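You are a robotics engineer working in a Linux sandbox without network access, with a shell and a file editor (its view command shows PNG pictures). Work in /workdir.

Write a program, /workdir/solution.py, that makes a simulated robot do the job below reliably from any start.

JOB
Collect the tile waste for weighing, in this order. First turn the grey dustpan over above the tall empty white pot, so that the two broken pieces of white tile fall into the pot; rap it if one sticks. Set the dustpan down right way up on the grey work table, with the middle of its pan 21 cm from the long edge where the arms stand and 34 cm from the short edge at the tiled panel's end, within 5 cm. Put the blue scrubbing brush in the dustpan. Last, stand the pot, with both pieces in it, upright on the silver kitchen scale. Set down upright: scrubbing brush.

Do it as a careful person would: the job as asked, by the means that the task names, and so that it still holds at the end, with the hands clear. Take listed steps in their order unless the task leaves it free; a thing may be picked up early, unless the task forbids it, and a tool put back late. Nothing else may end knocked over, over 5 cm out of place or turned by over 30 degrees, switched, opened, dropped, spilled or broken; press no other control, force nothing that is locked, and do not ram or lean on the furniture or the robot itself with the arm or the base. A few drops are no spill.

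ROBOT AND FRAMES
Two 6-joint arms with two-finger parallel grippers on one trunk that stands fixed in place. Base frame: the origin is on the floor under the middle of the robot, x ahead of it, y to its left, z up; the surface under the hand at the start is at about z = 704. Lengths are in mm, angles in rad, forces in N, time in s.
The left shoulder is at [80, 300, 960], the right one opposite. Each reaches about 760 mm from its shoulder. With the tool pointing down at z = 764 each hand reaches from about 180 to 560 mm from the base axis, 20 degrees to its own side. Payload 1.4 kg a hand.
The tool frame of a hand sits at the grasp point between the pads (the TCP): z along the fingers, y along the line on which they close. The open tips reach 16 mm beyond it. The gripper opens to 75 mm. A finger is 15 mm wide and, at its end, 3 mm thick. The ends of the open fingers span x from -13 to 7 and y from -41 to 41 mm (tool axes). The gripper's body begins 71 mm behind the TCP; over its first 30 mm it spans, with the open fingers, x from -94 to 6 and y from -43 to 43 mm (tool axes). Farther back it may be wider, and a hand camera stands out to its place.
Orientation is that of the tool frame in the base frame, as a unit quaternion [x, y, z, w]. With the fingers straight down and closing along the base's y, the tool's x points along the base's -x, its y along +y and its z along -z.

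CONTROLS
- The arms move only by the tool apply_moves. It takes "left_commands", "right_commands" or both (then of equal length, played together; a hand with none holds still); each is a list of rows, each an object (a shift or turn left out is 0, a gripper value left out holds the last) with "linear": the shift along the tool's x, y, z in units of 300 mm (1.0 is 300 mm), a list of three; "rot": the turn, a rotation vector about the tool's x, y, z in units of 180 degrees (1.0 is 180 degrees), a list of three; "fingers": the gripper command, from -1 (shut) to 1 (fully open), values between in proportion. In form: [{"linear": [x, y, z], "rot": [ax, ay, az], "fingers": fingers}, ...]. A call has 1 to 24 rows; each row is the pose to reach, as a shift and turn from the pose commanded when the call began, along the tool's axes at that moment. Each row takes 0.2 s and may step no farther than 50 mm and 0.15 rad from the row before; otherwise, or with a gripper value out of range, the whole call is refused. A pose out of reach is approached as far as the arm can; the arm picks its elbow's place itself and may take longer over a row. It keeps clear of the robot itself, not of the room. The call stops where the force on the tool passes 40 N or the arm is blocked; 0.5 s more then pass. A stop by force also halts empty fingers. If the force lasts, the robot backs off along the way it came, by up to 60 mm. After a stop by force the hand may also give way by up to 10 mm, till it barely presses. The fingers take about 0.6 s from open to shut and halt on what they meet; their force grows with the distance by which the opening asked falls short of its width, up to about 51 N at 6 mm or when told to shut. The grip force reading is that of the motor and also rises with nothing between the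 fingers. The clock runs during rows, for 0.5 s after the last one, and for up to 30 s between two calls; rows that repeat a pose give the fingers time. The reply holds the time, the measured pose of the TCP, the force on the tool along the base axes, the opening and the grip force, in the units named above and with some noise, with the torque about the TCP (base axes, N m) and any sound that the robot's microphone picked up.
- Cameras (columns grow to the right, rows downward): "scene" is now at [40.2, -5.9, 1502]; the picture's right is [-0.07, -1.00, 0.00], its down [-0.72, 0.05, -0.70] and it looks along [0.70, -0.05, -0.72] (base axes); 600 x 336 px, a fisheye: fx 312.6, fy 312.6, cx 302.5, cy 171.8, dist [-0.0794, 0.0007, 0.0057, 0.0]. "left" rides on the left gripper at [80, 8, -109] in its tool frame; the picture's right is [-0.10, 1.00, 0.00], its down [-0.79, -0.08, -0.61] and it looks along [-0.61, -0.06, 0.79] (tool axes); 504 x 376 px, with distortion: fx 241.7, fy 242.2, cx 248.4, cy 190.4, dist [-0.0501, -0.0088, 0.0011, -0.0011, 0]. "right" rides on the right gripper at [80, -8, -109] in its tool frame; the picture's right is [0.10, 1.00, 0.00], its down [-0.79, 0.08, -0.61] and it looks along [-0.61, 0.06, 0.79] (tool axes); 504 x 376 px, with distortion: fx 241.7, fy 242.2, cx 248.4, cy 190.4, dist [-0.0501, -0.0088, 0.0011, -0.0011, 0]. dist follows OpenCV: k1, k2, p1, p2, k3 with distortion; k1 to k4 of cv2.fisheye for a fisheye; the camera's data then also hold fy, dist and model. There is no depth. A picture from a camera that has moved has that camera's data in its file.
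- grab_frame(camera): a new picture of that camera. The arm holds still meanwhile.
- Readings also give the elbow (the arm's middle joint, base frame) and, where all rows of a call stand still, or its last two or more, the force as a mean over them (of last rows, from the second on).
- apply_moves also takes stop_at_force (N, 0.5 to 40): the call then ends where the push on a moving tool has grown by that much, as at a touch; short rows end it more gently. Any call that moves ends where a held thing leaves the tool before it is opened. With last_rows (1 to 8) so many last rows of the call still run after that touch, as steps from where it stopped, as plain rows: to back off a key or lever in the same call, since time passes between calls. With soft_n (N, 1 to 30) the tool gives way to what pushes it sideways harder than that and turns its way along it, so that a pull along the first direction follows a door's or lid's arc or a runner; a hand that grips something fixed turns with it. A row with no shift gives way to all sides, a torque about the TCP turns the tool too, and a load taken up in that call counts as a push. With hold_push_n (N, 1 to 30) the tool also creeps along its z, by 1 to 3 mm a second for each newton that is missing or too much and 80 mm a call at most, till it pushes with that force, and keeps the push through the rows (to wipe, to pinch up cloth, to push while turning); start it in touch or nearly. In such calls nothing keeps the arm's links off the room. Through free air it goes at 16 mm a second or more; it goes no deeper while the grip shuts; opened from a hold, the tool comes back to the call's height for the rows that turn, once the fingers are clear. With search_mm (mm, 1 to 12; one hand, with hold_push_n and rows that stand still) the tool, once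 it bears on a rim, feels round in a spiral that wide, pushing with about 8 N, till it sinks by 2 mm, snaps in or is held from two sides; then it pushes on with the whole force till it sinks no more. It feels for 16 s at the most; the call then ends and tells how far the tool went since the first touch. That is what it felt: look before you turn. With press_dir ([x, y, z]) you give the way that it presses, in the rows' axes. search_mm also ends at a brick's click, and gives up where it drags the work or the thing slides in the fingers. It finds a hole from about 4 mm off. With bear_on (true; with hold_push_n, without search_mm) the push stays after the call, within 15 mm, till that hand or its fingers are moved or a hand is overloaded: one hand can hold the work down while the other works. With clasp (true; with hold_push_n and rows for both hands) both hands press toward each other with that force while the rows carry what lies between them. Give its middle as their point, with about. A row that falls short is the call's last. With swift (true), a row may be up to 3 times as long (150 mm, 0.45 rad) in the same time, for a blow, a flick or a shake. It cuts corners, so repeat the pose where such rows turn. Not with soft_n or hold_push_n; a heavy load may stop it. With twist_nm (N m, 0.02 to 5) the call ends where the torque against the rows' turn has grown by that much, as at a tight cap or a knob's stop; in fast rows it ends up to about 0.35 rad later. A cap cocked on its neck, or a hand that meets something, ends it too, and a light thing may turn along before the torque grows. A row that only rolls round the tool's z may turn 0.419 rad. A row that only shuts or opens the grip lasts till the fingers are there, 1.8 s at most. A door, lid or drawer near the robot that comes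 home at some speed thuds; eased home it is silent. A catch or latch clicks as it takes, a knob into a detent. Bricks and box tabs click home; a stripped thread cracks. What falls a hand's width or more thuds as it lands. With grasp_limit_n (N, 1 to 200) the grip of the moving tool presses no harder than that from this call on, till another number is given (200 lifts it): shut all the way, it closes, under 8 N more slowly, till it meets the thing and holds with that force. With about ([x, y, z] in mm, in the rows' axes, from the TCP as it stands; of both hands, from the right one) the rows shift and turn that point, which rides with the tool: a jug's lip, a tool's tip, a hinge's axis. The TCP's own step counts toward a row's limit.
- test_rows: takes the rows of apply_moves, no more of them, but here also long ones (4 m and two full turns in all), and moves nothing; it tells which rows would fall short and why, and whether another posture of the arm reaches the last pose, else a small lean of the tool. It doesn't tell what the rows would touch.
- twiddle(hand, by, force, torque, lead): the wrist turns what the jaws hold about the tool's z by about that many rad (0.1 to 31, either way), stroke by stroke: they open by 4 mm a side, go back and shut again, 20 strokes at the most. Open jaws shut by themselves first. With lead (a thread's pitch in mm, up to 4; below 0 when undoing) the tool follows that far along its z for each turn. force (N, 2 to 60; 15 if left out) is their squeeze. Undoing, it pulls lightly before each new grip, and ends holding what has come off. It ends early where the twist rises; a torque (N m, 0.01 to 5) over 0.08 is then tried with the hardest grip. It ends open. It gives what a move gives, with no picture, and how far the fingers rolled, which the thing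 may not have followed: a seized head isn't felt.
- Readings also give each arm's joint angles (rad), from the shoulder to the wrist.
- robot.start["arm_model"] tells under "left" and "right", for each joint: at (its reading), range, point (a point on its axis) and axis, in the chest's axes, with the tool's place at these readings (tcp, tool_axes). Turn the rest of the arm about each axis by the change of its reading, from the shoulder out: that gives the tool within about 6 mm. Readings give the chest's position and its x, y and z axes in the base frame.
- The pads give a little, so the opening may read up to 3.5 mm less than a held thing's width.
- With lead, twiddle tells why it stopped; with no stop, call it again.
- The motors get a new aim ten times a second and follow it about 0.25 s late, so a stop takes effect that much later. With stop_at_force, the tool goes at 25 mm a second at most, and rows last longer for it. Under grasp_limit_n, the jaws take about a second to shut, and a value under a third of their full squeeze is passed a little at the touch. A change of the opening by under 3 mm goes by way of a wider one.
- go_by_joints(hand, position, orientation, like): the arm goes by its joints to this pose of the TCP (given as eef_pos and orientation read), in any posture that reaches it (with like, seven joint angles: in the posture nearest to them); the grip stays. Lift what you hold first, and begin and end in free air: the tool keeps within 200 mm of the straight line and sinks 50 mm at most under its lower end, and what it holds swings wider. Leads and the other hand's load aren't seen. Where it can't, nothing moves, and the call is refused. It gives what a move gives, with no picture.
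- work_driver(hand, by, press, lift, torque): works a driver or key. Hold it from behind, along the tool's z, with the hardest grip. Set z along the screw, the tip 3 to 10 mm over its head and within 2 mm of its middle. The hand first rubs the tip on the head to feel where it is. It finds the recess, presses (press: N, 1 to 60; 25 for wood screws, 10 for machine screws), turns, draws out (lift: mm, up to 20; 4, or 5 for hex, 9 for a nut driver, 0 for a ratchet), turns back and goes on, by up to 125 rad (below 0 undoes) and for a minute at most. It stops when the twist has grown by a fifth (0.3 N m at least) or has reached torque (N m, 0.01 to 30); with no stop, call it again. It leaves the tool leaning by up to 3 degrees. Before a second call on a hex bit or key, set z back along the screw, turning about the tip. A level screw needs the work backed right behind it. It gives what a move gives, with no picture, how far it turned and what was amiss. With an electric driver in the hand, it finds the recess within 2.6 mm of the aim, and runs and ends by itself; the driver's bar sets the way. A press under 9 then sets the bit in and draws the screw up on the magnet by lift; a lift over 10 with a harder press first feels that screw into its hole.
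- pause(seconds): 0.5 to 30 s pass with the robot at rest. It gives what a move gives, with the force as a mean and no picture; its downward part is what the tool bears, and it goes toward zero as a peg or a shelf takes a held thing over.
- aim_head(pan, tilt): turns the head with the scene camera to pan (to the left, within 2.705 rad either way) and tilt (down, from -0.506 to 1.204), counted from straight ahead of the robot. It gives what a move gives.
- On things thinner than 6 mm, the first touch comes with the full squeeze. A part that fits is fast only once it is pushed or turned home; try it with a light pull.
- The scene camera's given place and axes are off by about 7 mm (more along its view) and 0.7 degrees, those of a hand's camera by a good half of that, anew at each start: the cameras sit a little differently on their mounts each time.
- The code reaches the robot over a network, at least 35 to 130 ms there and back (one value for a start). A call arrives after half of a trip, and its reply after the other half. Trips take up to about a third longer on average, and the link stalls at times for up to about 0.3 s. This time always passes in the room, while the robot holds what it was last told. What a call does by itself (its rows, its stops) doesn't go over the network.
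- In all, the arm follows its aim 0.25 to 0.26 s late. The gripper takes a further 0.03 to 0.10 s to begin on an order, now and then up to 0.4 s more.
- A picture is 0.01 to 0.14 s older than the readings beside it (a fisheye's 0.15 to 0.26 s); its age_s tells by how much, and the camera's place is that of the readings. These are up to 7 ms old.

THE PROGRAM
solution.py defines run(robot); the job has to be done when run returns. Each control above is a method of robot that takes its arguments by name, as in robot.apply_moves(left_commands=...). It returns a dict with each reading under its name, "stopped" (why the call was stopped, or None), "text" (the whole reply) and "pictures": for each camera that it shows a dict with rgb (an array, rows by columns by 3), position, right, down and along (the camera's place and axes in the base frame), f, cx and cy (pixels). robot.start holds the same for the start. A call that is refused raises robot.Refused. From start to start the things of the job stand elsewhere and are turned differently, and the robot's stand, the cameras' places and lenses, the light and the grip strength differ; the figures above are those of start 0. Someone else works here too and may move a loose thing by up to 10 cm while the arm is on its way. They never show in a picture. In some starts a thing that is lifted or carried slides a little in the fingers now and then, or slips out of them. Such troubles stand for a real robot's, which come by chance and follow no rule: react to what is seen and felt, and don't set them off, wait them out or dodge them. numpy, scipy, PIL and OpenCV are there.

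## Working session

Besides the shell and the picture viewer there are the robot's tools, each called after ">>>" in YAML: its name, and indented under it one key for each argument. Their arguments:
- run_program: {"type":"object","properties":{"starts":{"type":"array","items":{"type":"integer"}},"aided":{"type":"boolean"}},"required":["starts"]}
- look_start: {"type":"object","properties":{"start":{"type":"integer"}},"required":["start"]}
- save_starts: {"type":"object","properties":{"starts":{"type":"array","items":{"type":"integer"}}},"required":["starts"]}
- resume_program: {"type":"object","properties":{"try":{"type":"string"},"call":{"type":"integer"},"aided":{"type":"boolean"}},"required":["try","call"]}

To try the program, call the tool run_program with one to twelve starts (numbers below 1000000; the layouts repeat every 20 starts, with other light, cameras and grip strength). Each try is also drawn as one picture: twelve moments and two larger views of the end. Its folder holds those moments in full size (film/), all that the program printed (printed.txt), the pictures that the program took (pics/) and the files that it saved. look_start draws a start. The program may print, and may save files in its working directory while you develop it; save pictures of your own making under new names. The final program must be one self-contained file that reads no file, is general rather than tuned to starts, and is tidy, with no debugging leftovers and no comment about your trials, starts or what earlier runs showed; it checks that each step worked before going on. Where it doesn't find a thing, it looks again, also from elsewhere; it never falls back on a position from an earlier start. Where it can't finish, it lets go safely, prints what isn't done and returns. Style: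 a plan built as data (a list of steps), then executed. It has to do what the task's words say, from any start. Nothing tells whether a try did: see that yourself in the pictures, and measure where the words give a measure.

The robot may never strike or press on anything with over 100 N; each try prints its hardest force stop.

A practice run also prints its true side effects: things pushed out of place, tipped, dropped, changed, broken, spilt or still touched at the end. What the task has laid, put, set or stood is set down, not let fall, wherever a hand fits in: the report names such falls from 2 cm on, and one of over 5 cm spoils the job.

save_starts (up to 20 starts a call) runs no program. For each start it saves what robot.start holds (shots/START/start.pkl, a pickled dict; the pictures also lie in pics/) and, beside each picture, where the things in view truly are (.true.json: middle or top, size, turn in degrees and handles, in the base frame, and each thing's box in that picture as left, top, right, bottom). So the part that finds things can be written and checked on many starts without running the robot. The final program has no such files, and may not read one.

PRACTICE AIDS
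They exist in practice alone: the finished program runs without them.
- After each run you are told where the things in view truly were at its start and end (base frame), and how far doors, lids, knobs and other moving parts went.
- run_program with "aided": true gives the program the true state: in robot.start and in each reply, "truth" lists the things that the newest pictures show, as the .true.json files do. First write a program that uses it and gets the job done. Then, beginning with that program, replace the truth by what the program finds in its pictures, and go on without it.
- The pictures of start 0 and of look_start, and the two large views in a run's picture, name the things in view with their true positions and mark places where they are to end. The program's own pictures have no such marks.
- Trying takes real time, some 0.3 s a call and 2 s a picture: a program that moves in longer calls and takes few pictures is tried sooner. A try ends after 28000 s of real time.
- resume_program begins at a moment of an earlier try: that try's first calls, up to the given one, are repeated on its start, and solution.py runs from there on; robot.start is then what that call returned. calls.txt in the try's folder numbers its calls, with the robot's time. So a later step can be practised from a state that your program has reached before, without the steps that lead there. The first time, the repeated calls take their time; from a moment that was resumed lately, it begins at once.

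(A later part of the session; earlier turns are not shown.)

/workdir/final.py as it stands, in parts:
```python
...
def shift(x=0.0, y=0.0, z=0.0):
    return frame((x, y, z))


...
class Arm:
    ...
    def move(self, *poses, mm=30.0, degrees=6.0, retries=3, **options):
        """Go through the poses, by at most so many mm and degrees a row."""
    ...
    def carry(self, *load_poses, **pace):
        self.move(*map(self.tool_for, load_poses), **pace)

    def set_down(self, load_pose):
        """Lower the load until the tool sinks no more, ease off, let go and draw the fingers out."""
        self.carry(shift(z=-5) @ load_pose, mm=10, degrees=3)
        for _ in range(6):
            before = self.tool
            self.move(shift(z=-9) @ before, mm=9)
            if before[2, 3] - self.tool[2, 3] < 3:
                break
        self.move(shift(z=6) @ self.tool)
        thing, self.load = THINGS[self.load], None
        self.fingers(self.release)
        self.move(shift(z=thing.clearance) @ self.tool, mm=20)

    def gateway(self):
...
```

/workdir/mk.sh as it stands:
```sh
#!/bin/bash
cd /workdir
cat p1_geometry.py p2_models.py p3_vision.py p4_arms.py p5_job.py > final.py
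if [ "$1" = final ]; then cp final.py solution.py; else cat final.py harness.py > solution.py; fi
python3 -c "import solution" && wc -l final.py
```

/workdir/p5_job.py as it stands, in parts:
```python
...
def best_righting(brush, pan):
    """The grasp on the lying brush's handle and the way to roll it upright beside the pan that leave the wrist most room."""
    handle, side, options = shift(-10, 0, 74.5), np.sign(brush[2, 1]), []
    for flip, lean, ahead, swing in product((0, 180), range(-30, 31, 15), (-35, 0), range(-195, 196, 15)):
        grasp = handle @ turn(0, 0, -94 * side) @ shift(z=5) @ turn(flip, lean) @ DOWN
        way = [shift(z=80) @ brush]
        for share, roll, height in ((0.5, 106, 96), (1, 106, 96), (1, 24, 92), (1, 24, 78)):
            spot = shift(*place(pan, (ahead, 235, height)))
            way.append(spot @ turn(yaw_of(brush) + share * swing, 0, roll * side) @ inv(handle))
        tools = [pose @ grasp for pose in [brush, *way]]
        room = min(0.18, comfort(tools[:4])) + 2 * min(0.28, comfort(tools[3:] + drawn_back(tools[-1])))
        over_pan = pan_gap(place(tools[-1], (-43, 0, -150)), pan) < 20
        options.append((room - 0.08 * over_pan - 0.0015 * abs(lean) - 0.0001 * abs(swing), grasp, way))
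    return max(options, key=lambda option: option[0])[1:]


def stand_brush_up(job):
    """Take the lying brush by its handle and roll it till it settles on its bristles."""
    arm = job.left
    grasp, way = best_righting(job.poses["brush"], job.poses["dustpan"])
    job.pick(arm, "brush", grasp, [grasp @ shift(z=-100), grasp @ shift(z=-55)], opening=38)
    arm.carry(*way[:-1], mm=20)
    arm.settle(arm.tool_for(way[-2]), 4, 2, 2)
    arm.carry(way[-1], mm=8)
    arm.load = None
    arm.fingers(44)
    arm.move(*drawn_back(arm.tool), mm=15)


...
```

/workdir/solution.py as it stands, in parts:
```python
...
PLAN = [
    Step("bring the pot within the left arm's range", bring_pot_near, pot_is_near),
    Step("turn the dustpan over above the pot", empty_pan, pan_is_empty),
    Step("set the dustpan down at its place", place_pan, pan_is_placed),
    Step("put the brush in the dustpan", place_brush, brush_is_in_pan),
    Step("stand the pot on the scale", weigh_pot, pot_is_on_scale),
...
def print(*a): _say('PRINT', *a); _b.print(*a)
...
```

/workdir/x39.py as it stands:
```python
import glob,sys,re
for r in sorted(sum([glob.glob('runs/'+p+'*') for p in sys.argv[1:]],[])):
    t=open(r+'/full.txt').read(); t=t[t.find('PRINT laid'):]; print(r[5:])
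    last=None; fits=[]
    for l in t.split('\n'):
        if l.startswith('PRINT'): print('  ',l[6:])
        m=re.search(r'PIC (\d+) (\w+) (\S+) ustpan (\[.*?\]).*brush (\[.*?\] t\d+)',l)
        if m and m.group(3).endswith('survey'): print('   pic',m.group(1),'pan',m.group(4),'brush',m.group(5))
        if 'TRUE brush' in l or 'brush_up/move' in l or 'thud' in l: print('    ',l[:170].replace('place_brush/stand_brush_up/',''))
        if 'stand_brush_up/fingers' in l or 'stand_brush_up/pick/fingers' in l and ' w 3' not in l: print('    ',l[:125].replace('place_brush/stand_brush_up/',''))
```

```bash
cd /workdir && python3 x39.py 051 | cut -c1-170; for s in 264 274; do echo == $s; grep -A40 "stand_brush_up/pick/fingers.* w 1[0-9]" runs/051_start$s/full.txt | grep -v "fi[nt]" | cut -c1-200 | head -24; done
```

```text
051_start262
   laid
           TRUE brush [366 406 730] 106 -85.0 [334 413 720]
           TRUE brush [366 406 730] 106 -85.0 [334 413 720]
   pic 10 pan [415 192 736] brush [366 406 730] t106
      127.5 l stand_brush_up/pick/fingers 2 [323.8 409.4 724.5] [-81.2 -1.6 11.6] w 17.2 F [-0 0 2] lag [-12 -6 34 0 -0 -0] ease 0
           TRUE brush [396 445 804] 107 26.0 [402 412 794]
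           TRUE brush [395 437 759] 28 53.0 [400 418 787]
           TRUE brush [396 433 762] 26 53.0 [400 415 791]
           TRUE brush [396 432 756] 25 53.0 [401 415 785]
      140.1 l stand_brush_up/fingers 2 [401.6 423.5 786.4] [53.3 0.2 -68.8] w 44.3 F [-0 -2 2] lag [-11 -6 37 -0 -1 -0] ease 0.35 
           TRUE brush [387 443 748] 2 47.0 [380 435 781]
      142.1 l stand_brush_up/move 7 [325.8 478.6 807 ] [53.1 0 -69.7] w 44.3 F [0 -5 3] lag [-11 -3 35 0 0 -0] ease 0.35 0.36 
           TRUE brush [385 444 746] 0 48.0 [379 437 779]
   pic 17 pan [415 192 736] brush [385 444 746] t0
   Stands.
051_start263
   laid
           TRUE brush [445 386 730] 106 54.0 [414 397 720]
   pic 12 pan [517 145 736] brush [445 386 730] t106
   Trouble: the brush is not where it was
           TRUE brush [427 338 730] 106 52.0 [397 351 720]
   pic 16 pan [517 145 736] brush [427 338 730] t106
      163.2 l stand_brush_up/pick/fingers 2 [396.3 351.1 732.2] [58.7 -39 -14.7] w 17.2 F [-1 -0 2] lag [-6 -2 -5 0 1 -1] ease 0.4
           TRUE brush [497 345 764] 72 -22.0 [501 378 775]
           TRUE brush [526 366 754] 22 -24.0 [523 381 784]
           TRUE brush [527 368 754] 21 -23.0 [524 383 785]
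           TRUE brush [528 369 754] 21 -23.0 [524 383 784]
           TRUE brush [534 369 752] 20 -23.0 [529 383 783]
      174.5 l stand_brush_up/fingers 2 [518.4 371.2 798.2] [-53.2 -8.8 78 ] w 44.4 F [-1 0 4] lag [-1 -2 -4 0 -1 -1] ease 0.19 0.1
           TRUE brush [527 350 746] 0 -23.0 [518 354 779]
      176.4 l stand_brush_up/move 7 [440.9 318.1 810.2] [-53.2 -8.8 77.6] w 44.2 F [2 0 -6] lag [-2 -3 3 0 -1 -1] ease 0.12 0.08 
           TRUE brush [527 350 746] 0 -23.0 [518 353 779]
   pic 24 pan [517 145 736] brush [527 350 746] t0
   Stands.
051_start264
   laid
           TRUE brush [402 460 730] 106 172.0 [407 428 720]
   pic 10 pan [421 243 736] brush [402 460 730] t106
      120.7 l stand_brush_up/pick/fingers 2 [396.1 424.8 729.2] [-10.4 5 9.3] w 17.3 F [-2 -0 2] lag [-1 -0 -4 -0 0 -0] ease 0.95 
           TRUE brush [392 495 779] 61 -129.0 [420 485 795]
           TRUE brush [398 485 767] 27 -130.0 [416 483 796]
           TRUE brush [401 486 773] 25 -131.0 [418 484 803]
           TRUE brush [402 487 763] 25 -131.0 [419 484 793]
      130.8 l stand_brush_up/fingers 2 [412.6 473.2 789.8] [50.6 0.8 -70.6] w 44.1 F [-1 -2 0] lag [0 -4 2 -2 -1 -0] ease 0.30 0.2
           TRUE brush [405 483 748] 4 -135.0 [414 488 781]
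      132.7 l stand_brush_up/move 7 [339.3 532.9 809.1] [50.5 0.8 -71.9] w 44.2 F [0 -4 0] lag [1 -2 -0 -1 0 -0] ease 0.27 0.26 
           TRUE brush [344 546 758] 12 -98.0 [350 550 791]
      137.0 l let_go/park/move 18 [230.9 579.7 979.1] [60.1 -29 -0.5] w 44.1 F [-1 -4 -3] lag [1 1 0 0 0 0] ease 0.76 0.76 heard: thud
   pic 17 pan [421 243 736] brush [313 528 746] t0
   Stands.
051_start268
   laid
   pic 10 pan [515 141 736] brush [477 376 746] t0
   Stands.
051_start274
   laid
           TRUE brush [499 463 730] 106 12.0 [484 492 720]
   pic 11 pan [511 214 736] brush [499 463 730] t106
      127.5 l stand_brush_up/pick/fingers 2 [483.6 501.9 725.5] [16.7 -20.6 -9.3] w 17.5 F [-4 -0 4] lag [-1 -9 -12 -0 0 -1] ease 
           TRUE brush [505 438 756] 26 -2.0 [498 453 786]
           TRUE brush [501 440 758] 25 -3.0 [495 454 788]
           TRUE brush [501 442 756] 24 -2.0 [494 456 787]
      135.6 l stand_brush_up/fingers 2 [478.6 443.4 787.5] [-15.5 -2.9 74 ] w 44.3 F [0 -1 3] lag [-7 -4 -11 -0 2 -1] ease 0.33 0.
           TRUE brush [500 428 746] 0 0.0 [491 428 779]
      137.6 l stand_brush_up/move 7 [443 356.2 792.9] [-15.6 0.4 73.4] w 44.3 F [-1 2 -1] lag [2 -7 5 -1 -1 -1] ease 0.26 0.26 
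           TRUE brush [499 426 746] 0 1.0 [490 426 779]
   pic 18 pan [508 173 736] brush [499 426 746] t0
   Stands.
051_start277
   laid
           TRUE brush [477 419 730] 106 139.0 [463 389 720]
   pic 11 pan [464 193 736] brush [477 419 730] t106
      127.8 l stand_brush_up/pick/fingers 2 [460.7 397.5 729.7] [-42.4 -13.5 12.8] w 17.3 F [-2 1 1] lag [-0 -2 -2 1 -0 -1] ease 1
           TRUE brush [439 445 776] 70 -146.0 [465 425 787]
           TRUE brush [462 432 759] 23 -146.0 [478 427 789]
           TRUE brush [460 432 763] 21 -146.0 [475 428 793]
           TRUE brush [461 432 753] 21 -146.0 [476 428 784]
      139.2 l stand_brush_up/fingers 2 [459.2 433.7 788.7] [49.4 -4.7 -74.5] w 44.4 F [-1 1 -0] lag [-3 -4 -1 -1 -0 -1] ease 0.28 
           TRUE brush [447 450 746] 0 -148.0 [455 455 779]
      141.2 l stand_brush_up/move 7 [384.8 491.3 806.8] [48.6 -3.9 -74.8] w 44.4 F [0 -6 3] lag [-1 0 -1 -0 -0 -0] ease 0.25 0.24 
           TRUE brush [447 450 746] 0 -148.0 [455 455 779]
   pic 18 pan [464 193 736] brush [447 450 746] t0
   Stands.
051_start278
   laid
           TRUE brush [378 377 730] 106 74.0 [345 377 720]
   pic 14 pan [423 144 736] brush [378 377 730] t106
      154.4 l stand_brush_up/pick/fingers 2 [346.8 372.1 724.8] [75.4 -0.6 -7.6] w 17.3 F [-2 -2 2] lag [-2 -1 -1 -0 -0 0] ease 0.
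           TRUE brush [414 345 805] 110 -40.0 [427 374 793]
           TRUE brush [412 349 776] 31 -45.0 [417 368 804]
           TRUE brush [407 351 762] 30 -44.0 [412 370 791]
      165.6 l stand_brush_up/fingers 2 [416 368.9 780.9] [-45.1 0.8 64.4] w 44.4 F [-0 0 3] lag [1 -1 3 1 -1 0] ease 0.56 0.57 
           TRUE brush [412 356 748] 5 -48.0 [408 365 781]
      167.6 l stand_brush_up/move 7 [350.6 302.1 799.1] [-44.9 1.1 65.1] w 44.4 F [1 3 -3] lag [0 -2 3 0 -1 0] ease 0.45 0.43 
           TRUE brush [402 341 746] 0 -52.0 [397 348 779]
   pic 22 pan [423 144 736] brush [402 341 746] t0
   Stands.
051_start281
   laid
   pic 11 pan [512 198 736] brush [517 426 746] t0
   Stands.
== 264
 126.0 l stand_brush_up/carry/move 24 [412.1 473.4 797.5] [50.6 1.7 -34.3] w 17.3 F [1 -0 -1] lag [1 -2 3 -1 -1 -0] ease 0.91 0.91 
      TRUE brush [392 495 779] 61 -129.0 [420 485 795]
 127.8 l stand_brush_up/carry/move 6 [409.6 473.5 794 ] [51.3 2 -68.7] w 17.3 F [-2 -4 1] lag [2 -1 3 -1 -1 -1] ease 0.34 0.31 
      TRUE brush [398 485 767] 27 -130.0 [416 483 796]
 128.6 l stand_brush_up/settle/move 1 [412.2 474.7 800.5] [50.7 1 -70.7] w 17.3 F [1 2 -2] lag [1 -3 4 -1 -1 -0] ease 0.30 0.27 
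      TRUE brush [401 486 773] 25 -131.0 [418 484 803]
 129.6 l stand_brush_up/carry/move 2 [413.3 473.6 789.9] [50.6 0.5 -70.6] w 17.3 F [0 1 0] lag [-0 -4 2 -2 -1 -0] ease 0.30 0.27 
      TRUE brush [402 487 763] 25 -131.0 [419 484 793]
      TRUE brush [405 483 748] 4 -135.0 [414 488 781]
 132.7 l stand_brush_up/move 7 [339.3 532.9 809.1] [50.5 0.8 -71.9] w 44.2 F [0 -4 0] lag [1 -2 -0 -1 0 -0] ease 0.27 0.26 
      TRUE brush [344 546 758] 12 -98.0 [350 550 791]
  PIC 16 left ustpan [421 243 736] t0 | ng pot [442 -82 769] t0 | brush [344 546 758] t12 | tri [529 201 714] t4 | quad [442 208 711] t0
 137.0 l let_go/park/move 18 [230.9 579.7 979.1] [60.1 -29 -0.5] w 44.1 F [-1 -4 -3] lag [1 1 0 0 0 0] ease 0.76 0.76 heard: thud
  PIC 17 scene review/survey ustpan [421 243 736] t0 | ng pot [442 -82 769] t0 | brush [313 528 746] t0 | tri [529 201 714] t4 | quad [442 208 711] t0
  PIC 18 scene inspect_brush ustpan [421 243 736] t0 | ng pot [442 -82 769] t0 | brush [313 528 746] t0 | tri [529 201 714] t4 | quad [442 208 711] t0
 152.3 l inspect_brush/move 10 [305.5 521.5 891.3] [42.2 0.1 -0.3] w 75.0 F [-5 -5 -1] lag [-1 2 -2 0 0 -0] ease 0.47 0.48 
  PIC 19 left inspect_brush ustpan [421 243 736] t0 | ng pot [442 -82 769] t0 | brush [313 528 746] t0 | tri [529 201 714] t4 | quad [442 208 711] t0
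== 274
 132.7 l stand_brush_up/carry/move 23 [490 438.7 797 ] [-15.8 -6.7 72.6] w 17.5 F [0 -1 3] lag [-8 -4 -9 1 3 -1] ease 0.36 0.35 
      TRUE brush [505 438 756] 26 -2.0 [498 453 786]
 133.4 l stand_brush_up/settle/move 1 [486 441.8 798.4] [-15.8 -4.6 73.5] w 17.5 F [1 -1 2] lag [-11 -3 -8 1 3 -1] ease 0.34 0.33 
      TRUE brush [501 440 758] 25 -3.0 [495 454 788]
 134.4 l stand_brush_up/carry/move 2 [484.6 442.8 795.8] [-15.2 -5.6 74.9] w 17.5 F [-2 -2 6] lag [-13 -3 -19 -0 5 -1] ease 0.32 0.33 
      TRUE brush [501 442 756] 24 -2.0 [494 456 787]
      TRUE brush [500 428 746] 0 0.0 [491 428 779]
 137.6 l stand_brush_up/move 7 [443 356.2 792.9] [-15.6 0.4 73.4] w 44.3 F [-1 2 -1] lag [2 -7 5 -1 -1 -1] ease 0.26 0.26 
      TRUE brush [499 426 746] 0 1.0 [490 426 779]
  PIC 17 left ustpan [508 173 736] t0 | ng pot [497 -44 769] t0 | brush [499 426 746] t0 | tri [622 159 714] t4 | quad [535 146 711] t0
 141.8 l let_go/park/move 18 [230.2 575.9 977.9] [60.2 -30.2 -1.4] w 44.3 F [1 2 0] lag [0 1 1 -0 -0 -0] ease 0.79 0.78 
  PIC 18 scene review/survey ustpan [508 173 736] t0 | ng pot [497 -44 769] t0 | brush [499 426 746] t0 | tri [622 159 714] t4 | quad [535 146 711] t0
  PIC 19 scene inspect_brush ustpan [508 173 736] t0 | ng pot [497 -44 769] t0 | brush [499 426 746] t0 | tri [622 159 714] t4 | quad [535 146 711] t0
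 156.6 l inspect_brush/move 9 [505.3 435.4 891 ] [17.1 -8.4 0.1] w 74.9 F [-13 -3 -2] lag [1 -5 -0 -0 0 -1] ease 0.30 0.30 
  PIC 20 left inspect_brush ustpan [508 173 736] t0 | ng pot [497 -44 769] t0 | brush [499 426 746] t0 | tri [622 159 714] t4 | quad [535 146 711] t0
```

```bash
cd /workdir && python3 - <<'EOF'
def rep(f,old,new):
    s=open(f).read(); assert s.count(old)==1,(f,old,s.count(old)); open(f,'w').write(s.replace(old,new))
rep('p4_arms.py','''    def set_down(self, load_pose):
        """Lower the load until the tool sinks no more, ease off, let go and draw the fingers out."""
''','''    def touch_down(self, load_pose):
        """Lower the load until the tool sinks no more, and ease off."""
''')
rep('p4_arms.py','''        self.move(shift(z=6) @ self.tool)
        thing, self.load''','''        self.move(shift(z=6) @ self.tool)

    def set_down(self, load_pose):
        self.touch_down(load_pose)
        thing, self.load''')
rep('p5_job.py','''    arm.carry(way[-1], mm=8)
''','''    arm.touch_down(way[-1])
''')
rep('p5_job.py','0.08 * over_pan','0.15 * over_pan')
rep('p5_job.py','(1, 24, 92), (1, 24, 78))','(1, 24, 94), (1, 24, 84))')
EOF
./mk.sh; cat final.py harness.py exp6.py > solution.py; python3 -c "import solution"
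```

```text
1130 final.py
```

>>> run_program:
  starts: [264,274,278,265,269,270,273,279]
  aided: true

```text
start 264: the program ran to its end; ended at 160 s after 79 calls; force stops 0; side effects: none; picture: runs/052_start264/film.png
truly, at the start (base frame, mm): dustpan middle [476.0, 150.0, 736.0], turned 0.0 degrees; mixing pot middle [442.0, -82.0, 769.0], turned 146.0 degrees; broken tile piece middle [584.0, 107.0, 714.0], turned -90.0 degrees; broken tile piece middle [496.0, 115.0, 711.0], turned -90.0 degrees; work table front strip top [380.0, -20.0, 704.0], turned -90.0 degrees; scrubbing brush middle [354.0, 495.0, 746.0], turned 179.0 degrees; dustpan top [514.0, 150.0, 709.0], turned 0.0 degrees; kitchen scale pan top [432.0, -320.0, 722.0], turned -90.0 degrees; kitchen scale middle [414.0, -320.0, 713.0], turned -90.0 degrees; kitchen scale tare button middle [328.0, -375.0, 723.0], slid to -0.0 (shut 0.0, open 2.0); rubber mallet middle [634.0, -230.0, 733.0], turned -87.0 degrees; tiling sponge middle [630.0, 475.0, 727.0]; notched spreader middle [600.0, -574.0, 739.0], turned -86.0 degrees; lifter lever middle [359.0, -690.0, 766.0], turned to 48.0 degrees (shut 48.0, open 0.0); suction lifter middle [380.0, -690.0, 760.0], turned -90.0 degrees
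truly, at the end (base frame, mm): dustpan middle [421.0, 238.0, 736.0], turned 0.0 degrees; mixing pot middle [442.0, -82.0, 769.0], turned 146.0 degrees; broken tile piece middle [528.0, 194.0, 714.0], turned -90.0 degrees; broken tile piece middle [442.0, 202.0, 711.0], turned -90.0 degrees; work table front strip top [380.0, -20.0, 704.0], turned -90.0 degrees; scrubbing brush middle [377.0, 501.0, 746.0], turned -132.0 degrees; dustpan top [459.0, 237.0, 709.0], turned 0.0 degrees; kitchen scale pan top [432.0, -320.0, 722.0], turned -90.0 degrees; lifter lever middle [359.0, -690.0, 766.0], turned to 48.0 degrees (shut 48.0, open 0.0); tiling sponge middle [630.0, 475.0, 727.0]; suction lifter middle [380.0, -690.0, 760.0], turned -90.0 degrees; grout float middle [380.0, -870.0, 739.0], turned -98.0 degrees; kitchen scale middle [414.0, -320.0, 713.0], turned -90.0 degrees; notched spreader middle [600.0, -574.0, 739.0], turned -86.0 degrees
truly, parts that move: kitchen scale tare button slides from 0 (shut) to 2 (open) mm: -0 at the start, -0 to -0 on the way, -0 at the end; lifter lever turns from 48 (shut) to 0 (open) degrees: 48 at the start, 48 to 48 on the way, 48 at the end
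laid
Stands.

start 274: the program ran to its end; ended at 109 s after 57 calls; force stops 0; side effects: none; picture: runs/052_start274/film.png
truly, at the start (base frame, mm): dustpan middle [542.0, 235.0, 736.0], turned 0.0 degrees; mixing pot middle [497.0, -44.0, 769.0], turned 37.0 degrees; broken tile piece middle [650.0, 192.0, 714.0], turned -90.0 degrees; broken tile piece middle [563.0, 200.0, 711.0], turned -90.0 degrees; work table front strip top [480.0, -20.0, 704.0], turned -90.0 degrees; scrubbing brush middle [456.0, 507.0, 746.0], turned 4.0 degrees; dustpan top [580.0, 235.0, 709.0], turned 0.0 degrees; kitchen scale pan top [498.0, -235.0, 722.0], turned -90.0 degrees; kitchen scale tare button middle [394.0, -290.0, 723.0], slid to -0.0 (shut 0.0, open 2.0); kitchen scale middle [480.0, -235.0, 713.0], turned -90.0 degrees; rubber mallet middle [700.0, -145.0, 733.0], turned -87.0 degrees; tiling sponge middle [730.0, 475.0, 727.0]; lifter lever middle [459.0, -690.0, 766.0], turned to 48.0 degrees (shut 48.0, open 0.0); suction lifter middle [480.0, -690.0, 760.0], turned -90.0 degrees; notched spreader middle [700.0, -574.0, 739.0], turned -86.0 degrees
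truly, at the end (base frame, mm): dustpan middle [510.0, 241.0, 736.0], turned 0.0 degrees; mixing pot middle [497.0, -44.0, 769.0], turned 37.0 degrees; broken tile piece middle [617.0, 198.0, 714.0], turned -90.0 degrees; broken tile piece middle [530.0, 206.0, 711.0], turned -90.0 degrees; scrubbing brush middle [519.0, 421.0, 746.0], turned 29.0 degrees; dustpan top [548.0, 241.0, 709.0], turned 0.0 degrees; kitchen scale pan top [498.0, -235.0, 722.0], turned -90.0 degrees; tiling sponge middle [730.0, 475.0, 727.0]; lifter lever middle [459.0, -690.0, 766.0], turned to 48.0 degrees (shut 48.0, open 0.0); suction lifter middle [480.0, -690.0, 760.0], turned -90.0 degrees
truly, parts that move: kitchen scale tare button slides from 0 (shut) to 2 (open) mm: -0 at the start, -0 to -0 on the way, -0 at the end; lifter lever turns from 48 (shut) to 0 (open) degrees: 48 at the start, 48 to 48 on the way, 48 at the end
laid
Stands.

start 278: the program ran to its end; ended at 108 s after 54 calls; force stops 0; side effects: none; picture: runs/052_start278/film.png
truly, at the start (base frame, mm): dustpan middle [442.0, 86.0, 736.0], turned 0.0 degrees; mixing pot middle [397.0, -187.0, 769.0], turned -161.0 degrees; broken tile piece middle [550.0, 43.0, 714.0], turned -90.0 degrees; broken tile piece middle [462.0, 51.0, 711.0], turned -90.0 degrees; work table front strip top [380.0, -120.0, 704.0], turned -90.0 degrees; scrubbing brush middle [455.0, 410.0, 746.0], turned 18.0 degrees; dustpan top [480.0, 86.0, 709.0], turned 0.0 degrees; kitchen scale pan top [398.0, -384.0, 722.0], turned -90.0 degrees; kitchen scale middle [380.0, -384.0, 713.0], turned -90.0 degrees; kitchen scale tare button middle [294.0, -439.0, 723.0], slid to -0.0 (shut 0.0, open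 2.0); rubber mallet middle [600.0, -294.0, 733.0], turned -87.0 degrees; tiling sponge middle [630.0, 375.0, 727.0]; notched spreader middle [600.0, -674.0, 739.0], turned -86.0 degrees
truly, at the end (base frame, mm): dustpan middle [425.0, 143.0, 736.0], turned -1.0 degrees; mixing pot middle [397.0, -187.0, 769.0], turned -161.0 degrees; broken tile piece middle [532.0, 100.0, 714.0], turned -91.0 degrees; broken tile piece middle [445.0, 108.0, 711.0], turned -91.0 degrees; work table front strip top [380.0, -120.0, 704.0], turned -90.0 degrees; scrubbing brush middle [458.0, 345.0, 746.0], turned 62.0 degrees; dustpan top [463.0, 143.0, 709.0], turned -1.0 degrees; kitchen scale pan top [398.0, -384.0, 722.0], turned -90.0 degrees; tiling sponge middle [630.0, 375.0, 727.0]; lifter lever middle [359.0, -790.0, 766.0], turned to 48.0 degrees (shut 48.0, open 0.0); kitchen scale middle [380.0, -384.0, 713.0], turned -90.0 degrees; suction lifter middle [380.0, -790.0, 760.0], turned -90.0 degrees; notched spreader middle [600.0, -674.0, 739.0], turned -86.0 degrees
truly, parts that move: kitchen scale tare button slides from 0 (shut) to 2 (open) mm: -0 at the start, -0 to -0 on the way, -0 at the end; lifter lever turns from 48 (shut) to 0 (open) degrees: 48 at the start, 48 to 48 on the way, 48 at the end
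laid
Stands.

start 265: the program ran to its end; ended at 158 s after 77 calls; force stops 0; side effects: none; picture: runs/052_start265/film.png
truly, at the start (base frame, mm): dustpan middle [442.0, 256.0, 736.0], turned 0.0 degrees; mixing pot middle [429.0, -19.0, 769.0], turned -42.0 degrees; broken tile piece middle [550.0, 213.0, 714.0], turned -90.0 degrees; broken tile piece middle [462.0, 221.0, 711.0], turned -90.0 degrees; work table front strip top [380.0, -20.0, 704.0], turned -90.0 degrees; scrubbing brush middle [503.0, 505.0, 746.0], turned 85.0 degrees; dustpan top [480.0, 256.0, 709.0], turned 0.0 degrees; kitchen scale pan top [398.0, -214.0, 722.0], turned -90.0 degrees; kitchen scale middle [380.0, -214.0, 713.0], turned -90.0 degrees; kitchen scale tare button middle [294.0, -269.0, 723.0], slid to -0.0 (shut 0.0, open 2.0); rubber mallet middle [600.0, -124.0, 733.0], turned -87.0 degrees; tiling sponge middle [630.0, 475.0, 727.0]; notched spreader middle [600.0, -574.0, 739.0], turned -86.0 degrees; suction lifter middle [380.0, -690.0, 760.0], turned -90.0 degrees
truly, at the end (base frame, mm): dustpan middle [422.0, 244.0, 736.0], turned 0.0 degrees; mixing pot middle [429.0, -19.0, 769.0], turned -42.0 degrees; broken tile piece middle [529.0, 202.0, 714.0], turned -90.0 degrees; broken tile piece middle [442.0, 209.0, 711.0], turned -90.0 degrees; work table front strip top [380.0, -20.0, 704.0], turned -90.0 degrees; scrubbing brush middle [422.0, 443.0, 746.0], turned -1.0 degrees; dustpan top [460.0, 244.0, 709.0], turned 0.0 degrees; kitchen scale pan top [398.0, -214.0, 722.0], turned -90.0 degrees; tiling sponge middle [630.0, 475.0, 727.0]; lifter lever middle [359.0, -690.0, 766.0], turned to 48.0 degrees (shut 48.0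, open 0.0); suction lifter middle [380.0, -690.0, 760.0], turned -90.0 degrees; grout float middle [380.0, -870.0, 739.0], turned -98.0 degrees; notched spreader middle [600.0, -574.0, 739.0], turned -86.0 degrees
truly, parts that move: kitchen scale tare button slides from 0 (shut) to 2 (open) mm: -0 at the start, -0 to -0 on the way, -0 at the end; lifter lever turns from 48 (shut) to 0 (open) degrees: 48 at the start, 48 to 48 on the way, 48 at the end
laid
Stands.

start 269: the program ran to its end; ended at 161 s after 79 calls; force stops 0; side effects: none; picture: runs/052_start269/film.png
truly, at the start (base frame, mm): dustpan middle [527.0, 100.0, 736.0], turned 0.0 degrees; mixing pot middle [522.0, -185.0, 769.0], turned 5.0 degrees; broken tile piece middle [635.0, 57.0, 714.0], turned -90.0 degrees; broken tile piece middle [547.0, 65.0, 711.0], turned -90.0 degrees; work table front strip top [430.0, -70.0, 704.0], turned -90.0 degrees; scrubbing brush middle [413.0, 446.0, 746.0], turned 59.0 degrees; dustpan top [565.0, 100.0, 709.0], turned 0.0 degrees; kitchen scale pan top [483.0, -370.0, 722.0], turned -90.0 degrees; kitchen scale middle [465.0, -370.0, 713.0], turned -90.0 degrees; kitchen scale tare button middle [379.0, -425.0, 723.0], slid to -0.0 (shut 0.0, open 2.0); rubber mallet middle [685.0, -280.0, 733.0], turned -87.0 degrees; tiling sponge middle [680.0, 425.0, 727.0]; notched spreader middle [650.0, -624.0, 739.0], turned -86.0 degrees
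truly, at the end (base frame, mm): dustpan middle [465.0, 190.0, 736.0], turned -1.0 degrees; mixing pot middle [522.0, -185.0, 769.0], turned 5.0 degrees; broken tile piece middle [572.0, 146.0, 714.0], turned -91.0 degrees; broken tile piece middle [485.0, 154.0, 711.0], turned -91.0 degrees; work table front strip top [430.0, -70.0, 704.0], turned -90.0 degrees; scrubbing brush middle [461.0, 407.0, 746.0], turned -28.0 degrees; dustpan top [502.0, 189.0, 709.0], turned -1.0 degrees; kitchen scale pan top [483.0, -370.0, 722.0], turned -90.0 degrees; tiling sponge middle [680.0, 425.0, 727.0]; lifter lever middle [409.0, -740.0, 766.0], turned to 48.0 degrees (shut 48.0, open 0.0); kitchen scale tare button middle [379.0, -425.0, 723.0], slid to -0.0 (shut 0.0, open 2.0); suction lifter middle [430.0, -740.0, 760.0], turned -90.0 degrees; kitchen scale middle [465.0, -370.0, 713.0], turned -90.0 degrees
truly, parts that move: kitchen scale tare button slides from 0 (shut) to 2 (open) mm: -0 at the start, -0 to -0 on the way, -0 at the end; lifter lever turns from 48 (shut) to 0 (open) degrees: 48 at the start, 48 to 48 on the way, 48 at the end
laid
Stands.

start 270: the program ran to its end; ended at 104 s after 53 calls; force stops 0; side effects: none; picture: runs/052_start270/film.png
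truly, at the start (base frame, mm): dustpan middle [492.0, 84.0, 736.0], turned 0.0 degrees; mixing pot middle [493.0, -184.0, 769.0], turned -103.0 degrees; broken tile piece middle [600.0, 41.0, 714.0], turned -90.0 degrees; broken tile piece middle [512.0, 49.0, 711.0], turned -90.0 degrees; work table front strip top [430.0, -120.0, 704.0], turned -90.0 degrees; scrubbing brush middle [445.0, 402.0, 746.0], turned -156.0 degrees; dustpan top [530.0, 84.0, 709.0], turned 0.0 degrees; kitchen scale pan top [448.0, -386.0, 722.0], turned -90.0 degrees; kitchen scale middle [430.0, -386.0, 713.0], turned -90.0 degrees; kitchen scale tare button middle [344.0, -441.0, 723.0], slid to -0.0 (shut 0.0, open 2.0); rubber mallet middle [650.0, -296.0, 733.0], turned -87.0 degrees; tiling sponge middle [680.0, 375.0, 727.0]
truly, at the end (base frame, mm): dustpan middle [474.0, 146.0, 736.0], turned -1.0 degrees; mixing pot middle [493.0, -184.0, 769.0], turned -103.0 degrees; broken tile piece middle [581.0, 102.0, 714.0], turned -91.0 degrees; broken tile piece middle [494.0, 111.0, 711.0], turned -91.0 degrees; work table front strip top [430.0, -120.0, 704.0], turned -90.0 degrees; scrubbing brush middle [535.0, 356.0, 746.0], turned -100.0 degrees; dustpan top [512.0, 145.0, 709.0], turned -1.0 degrees; kitchen scale pan top [448.0, -386.0, 722.0], turned -90.0 degrees; tiling sponge middle [680.0, 375.0, 727.0]; kitchen scale tare button middle [344.0, -441.0, 723.0], slid to -0.0 (shut 0.0, open 2.0); lifter lever middle [409.0, -790.0, 766.0], turned to 48.0 degrees (shut 48.0, open 0.0); kitchen scale middle [430.0, -386.0, 713.0], turned -90.0 degrees; suction lifter middle [430.0, -790.0, 760.0], turned -90.0 degrees; front right corner tile middle [952.0, 441.0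, 712.0], turned -90.0 degrees
truly, parts that move: kitchen scale tare button slides from 0 (shut) to 2 (open) mm: -0 at the start, -0 to -0 on the way, -0 at the end; lifter lever turns from 48 (shut) to 0 (open) degrees: 48 at the start, 48 to 48 on the way, 48 at the end
laid
Stands.

start 273: the program ran to its end; ended at 111 s after 53 calls; force stops 0; side effects: none; picture: runs/052_start273/film.png
truly, at the start (base frame, mm): dustpan middle [534.0, 100.0, 736.0], turned 0.0 degrees; mixing pot middle [526.0, -195.0, 769.0], turned -178.0 degrees; broken tile piece middle [642.0, 57.0, 714.0], turned -90.0 degrees; broken tile piece middle [554.0, 65.0, 711.0], turned -90.0 degrees; work table front strip top [430.0, -70.0, 704.0], turned -90.0 degrees; scrubbing brush middle [534.0, 446.0, 746.0], turned 87.0 degrees; dustpan top [572.0, 100.0, 709.0], turned 0.0 degrees; kitchen scale pan top [490.0, -370.0, 722.0], turned -90.0 degrees; kitchen scale middle [472.0, -370.0, 713.0], turned -90.0 degrees; kitchen scale tare button middle [386.0, -425.0, 723.0], slid to -0.0 (shut 0.0, open 2.0); rubber mallet middle [692.0, -280.0, 733.0], turned -87.0 degrees; tiling sponge middle [680.0, 425.0, 727.0]; notched spreader middle [650.0, -624.0, 739.0], turned -86.0 degrees
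truly, at the end (base frame, mm): dustpan middle [470.0, 193.0, 736.0], turned -1.0 degrees; mixing pot middle [526.0, -195.0, 769.0], turned -178.0 degrees; broken tile piece middle [577.0, 149.0, 714.0], turned -90.0 degrees; broken tile piece middle [490.0, 157.0, 711.0], turned -91.0 degrees; work table front strip top [430.0, -70.0, 704.0], turned -90.0 degrees; scrubbing brush middle [493.0, 462.0, 746.0], turned 15.0 degrees; dustpan top [508.0, 193.0, 709.0], turned -1.0 degrees; kitchen scale pan top [490.0, -370.0, 722.0], turned -90.0 degrees; tiling sponge middle [680.0, 425.0, 727.0]; kitchen scale tare button middle [386.0, -425.0, 723.0], slid to -0.0 (shut 0.0, open 2.0); lifter lever middle [409.0, -740.0, 766.0], turned to 48.0 degrees (shut 48.0, open 0.0); suction lifter middle [430.0, -740.0, 760.0], turned -90.0 degrees; kitchen scale middle [472.0, -370.0, 713.0], turned -90.0 degrees
truly, parts that move: kitchen scale tare button slides from 0 (shut) to 2 (open) mm: -0 at the start, -0 to -0 on the way, -0 at the end; lifter lever turns from 48 (shut) to 0 (open) degrees: 48 at the start, 48 to 48 on the way, 48 at the end
laid
Stands.

start 279: the program ran to its end; ended at 167 s after 79 calls; force stops 0; side effects: none; picture: runs/052_start279/film.png
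truly, at the start (base frame, mm): dustpan middle [410.0, 100.0, 736.0], turned 0.0 degrees; mixing pot middle [400.0, -128.0, 769.0], turned -98.0 degrees; broken tile piece middle [518.0, 57.0, 714.0], turned -90.0 degrees; broken tile piece middle [430.0, 65.0, 711.0], turned -90.0 degrees; work table front strip top [380.0, -70.0, 704.0], turned -90.0 degrees; scrubbing brush middle [326.0, 437.0, 746.0], turned -144.0 degrees; dustpan top [448.0, 100.0, 709.0], turned 0.0 degrees; kitchen scale pan top [366.0, -370.0, 722.0], turned -90.0 degrees; kitchen scale middle [348.0, -370.0, 713.0], turned -90.0 degrees; rubber mallet middle [568.0, -280.0, 733.0], turned -87.0 degrees; kitchen scale tare button middle [262.0, -425.0, 723.0], slid to -0.0 (shut 0.0, open 2.0); tiling sponge middle [630.0, 425.0, 727.0]; notched spreader middle [600.0, -624.0, 739.0], turned -86.0 degrees
truly, at the end (base frame, mm): dustpan middle [419.0, 187.0, 736.0], turned 0.0 degrees; mixing pot middle [400.0, -128.0, 769.0], turned -98.0 degrees; broken tile piece middle [527.0, 145.0, 714.0], turned -90.0 degrees; broken tile piece middle [440.0, 152.0, 711.0], turned -90.0 degrees; work table front strip top [380.0, -70.0, 704.0], turned -90.0 degrees; scrubbing brush middle [403.0, 436.0, 746.0], turned -142.0 degrees; dustpan top [457.0, 187.0, 709.0], turned 0.0 degrees; kitchen scale pan top [366.0, -370.0, 722.0], turned -90.0 degrees; tiling sponge middle [630.0, 425.0, 727.0]; lifter lever middle [359.0, -740.0, 766.0], turned to 48.0 degrees (shut 48.0, open 0.0); suction lifter middle [380.0, -740.0, 760.0], turned -90.0 degrees; kitchen scale middle [348.0, -370.0, 713.0], turned -90.0 degrees; notched spreader middle [600.0, -624.0, 739.0], turned -86.0 degrees
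truly, parts that move: kitchen scale tare button slides from 0 (shut) to 2 (open) mm: -0 at the start, -0 to -0 on the way, -0 at the end; lifter lever turns from 48 (shut) to 0 (open) degrees: 48 at the start, 48 to 48 on the way, 48 at the end
laid
Stands.
```

```bash
cd /workdir && for s in 264 265 269 279; do echo == $s; grep -A40 "stand_brush_up/pick/fingers.* w 1[0-9]" runs/052_start$s/full.txt | grep -v "fi[nt]" | sed -n '/touch_down/,/park/p' | cut -c1-150 | grep -v PIC; done; cp final.py old/final_052.py
```

```text
== 264
 134.2 l stand_brush_up/touch_down/carry/move 2 [411 474.3 796.3] [51 -0.1 -69.8] w 17.1 F [0 0 -0] lag [-0 -2 2 -2 -1 -0] ease 0.32 0.29 
      TRUE brush [403 485 768] 24 -130.0 [419 483 798]
 135.0 l stand_brush_up/touch_down/move 1 [409.9 472.6 786.3] [51 0.4 -69.9] w 17.1 F [-1 -1 0] lag [1 -1 3 -2 -1 -0] ease 0.32 0.29 
      TRUE brush [401 484 758] 24 -130.0 [418 482 788]
 135.8 l stand_brush_up/touch_down/move 1 [410.3 472.3 782.1] [51.1 0.6 -70.4] w 17.1 F [-0 -2 1] lag [1 -1 -2 -1 -1 -0] ease 0.31 0.29 
      TRUE brush [402 483 754] 24 -130.0 [418 481 784]
 136.5 l stand_brush_up/touch_down/move 1 [411.4 471.9 780.2] [51.4 1.8 -72 ] w 17.1 F [-3 -3 4] lag [-0 -1 -9 1 -0 -0] ease 0.28 0.29 
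      TRUE brush [403 482 753] 22 -130.0 [419 482 783]
 137.3 l stand_brush_up/touch_down/move 1 [411.3 471.8 780.7] [51.4 1.8 -72 ] w 17.0 F [1 1 0] lag [-0 -1 -3 1 -0 -0] ease 0.28 0.29 
      TRUE brush [403 482 753] 22 -130.0 [419 482 783]
      TRUE brush [382 497 746] 0 -133.0 [388 504 779]
 140.5 l stand_brush_up/move 7 [340.1 531.7 802.4] [51.3 0.6 -72 ] w 44.1 F [1 -4 2] lag [-2 -0 -4 -0 1 -0] ease 0.33 0.32 
      TRUE brush [377 501 746] 0 -132.0 [383 508 779]
 144.8 l let_go/park/move 18 [228.1 577.6 977.3] [59.4 -29.5 0.3] w 44.1 F [-2 -4 -3] lag [2 3 -1 0 0 0] ease 0.78 0.78 
== 265
 133.1 l stand_brush_up/touch_down/carry/move 2 [415.9 458.2 796.3] [0.7 5 71.5] w 17.3 F [-5 1 2] lag [1 -1 -1 1 0 -0] ease 0.29 0.27 
      TRUE brush [420 457 756] 26 1.0 [412 472 786]
 133.9 l stand_brush_up/touch_down/move 1 [418.6 459.5 795.2] [0.6 4.5 72.7] w 17.3 F [-4 2 4] lag [-1 -2 -9 0 1 -0] ease 0.27 0.27 
      TRUE brush [423 459 756] 25 1.0 [415 473 786]
 134.7 l stand_brush_up/touch_down/move 1 [418.5 459.3 795.6] [0.5 4.6 72.7] w 17.3 F [-0 1 1] lag [-1 -2 -4 0 1 -0] ease 0.27 0.27 
      TRUE brush [423 459 756] 25 1.0 [415 473 786]
      TRUE brush [422 447 747] 2 -3.0 [413 449 780]
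 137.8 l stand_brush_up/move 7 [422.9 365.4 817.5] [0.5 4.7 72.9] w 44.2 F [-3 3 1] lag [-2 -3 -6 -0 1 -0] ease 0.12 0.12 
      TRUE brush [422 443 746] 0 -1.0 [412 443 779]
 138.9 l let_go/park/move 17 [422.3 366.2 882.9] [0.2 5.1 72.5] w 44.2 F [5 -2 -1] lag [-1 -4 11 0 0 0] ease 0.01 -0.06 left hand out of reach, approa
== 269
 135.1 l stand_brush_up/touch_down/carry/move 2 [468.4 425.6 791.5] [-41.1 -3.6 67.7] w 17.2 F [-1 1 3] lag [1 -5 2 0 -1 0] ease 0.55 0.52 
      TRUE brush [460 419 763] 29 -28.0 [460 437 792]
 135.9 l stand_brush_up/touch_down/move 1 [469.1 425.6 784.8] [-41 -3.9 68.1] w 17.2 F [-4 2 6] lag [1 -4 -0 0 -1 0] ease 0.52 0.49 
      TRUE brush [461 420 756] 29 -28.0 [461 437 786]
 136.6 l stand_brush_up/touch_down/move 1 [472.9 426.6 783 ] [-40.6 -5.4 69.6] w 17.2 F [-3 -0 4] lag [-3 -5 -7 0 1 -0] ease 0.46 0.46 
      TRUE brush [466 420 755] 27 -28.0 [465 438 784]
 137.4 l stand_brush_up/touch_down/move 1 [473 426.6 783.3] [-40.6 -5.4 69.6] w 17.2 F [-0 -0 -1] lag [-3 -5 -2 0 1 -0] ease 0.46 0.48 
      TRUE brush [466 420 755] 27 -28.0 [465 438 784]
      TRUE brush [461 407 746] 0 -28.0 [452 412 779]
 140.5 l stand_brush_up/move 7 [408.2 357.7 800.7] [-40.8 -4.7 68.7] w 44.3 F [2 0 -4] lag [-3 -6 1 0 0 -0] ease 0.54 0.52 
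      TRUE brush [461 407 746] 0 -28.0 [452 412 779]
 144.8 l let_go/park/move 18 [227.3 576.5 984.6] [59.8 -30.3 0.4] w 44.3 F [-3 -4 -3] lag [1 -4 -1 -0 -0 -0] ease 0.76 0.77 
== 279
 139.9 l stand_brush_up/touch_down/carry/move 2 [410.4 428.3 796 ] [37.2 4.2 -70.6] w 16.2 F [0 -2 1] lag [-1 -4 1 -2 -0 1] ease 0.33 0.30 
      TRUE brush [405 430 761] 23 -144.0 [423 426 791]
 140.7 l stand_brush_up/touch_down/move 1 [410.3 427.7 791.7] [37.4 4.5 -71.3] w 16.2 F [-2 -4 4] lag [-1 -3 -3 -1 0 0] ease 0.32 0.30 
      TRUE brush [406 429 757] 23 -143.0 [423 426 787]
 141.5 l stand_brush_up/touch_down/move 1 [412.9 427.7 790.8] [38 4.4 -72.8] w 16.2 F [-3 -7 6] lag [-3 -3 -11 -0 1 -0] ease 0.29 0.30 
      TRUE brush [409 428 757] 21 -143.0 [426 426 787]
 142.4 l stand_brush_up/touch_down/move 1 [413.2 427.1 791.3] [38 4.4 -72.8] w 16.2 F [1 4 -0] lag [-4 -3 -6 -0 1 -0] ease 0.29 0.30 
      TRUE brush [409 428 757] 21 -143.0 [426 426 787]
      TRUE brush [405 435 746] 0 -142.0 [412 441 779]
 145.6 l stand_brush_up/move 7 [360.1 497 806.9] [38.2 4.9 -72.3] w 44.2 F [-2 -5 2] lag [-6 4 -1 -0 0 -1] ease 0.00 -0.05 left hand out of reach, app
      TRUE brush [403 436 746] 0 -142.0 [410 442 779]
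 146.5 l let_go/park/move 18 [358.5 493.7 817.3] [38.5 5.7 -72.2] w 44.2 F [3 4 -3] lag [-4 8 20 0 -0 -1] ease 0.01 -0.10 left hand out of reach, appr
```

```bash
cd /workdir && python3 - <<'EOF'
s=open('p1_geometry.py').read()
if not s.startswith('"""'):
    s='''"""Collect the tile waste for weighing.

Things are found by fitting models of their edges to the pictures: over the whole table with the scene
camera, and at close range with the camera of the hand that takes them. The left hand empties the
dustpan into the pot, sets it down and puts the brush in it; the right hand stands the pot on the scale.
PLAN, at the end, lists the steps, each with the check that tells whether it is done.
"""
'''+s
    open('p1_geometry.py','w').write(s)
EOF
./mk.sh final; python3 -m pyflakes solution.py 2>&1 | head; python3 - <<'EOF'
import ast,re
src=open('/workdir/solution.py').read(); t=ast.parse(src)
names=[n.name for n in ast.walk(t) if isinstance(n,(ast.FunctionDef,ast.ClassDef))]+[x.id for n in t.body if isinstance(n,ast.Assign) for x in ast.walk(n.targets[0]) if isinstance(x,ast.Name)]
print([n for n in names if len(re.findall(r'\b'+n+r'\b',src))<2]); print(max(map(len,src.split('\n'))))
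EOF
grep -n "open(\|truth\|pickle" solution.py; cp solution.py old/final_053.py
```

```text
1137 final.py
python3.13: No module named pyflakes
['__missing__']
127
```

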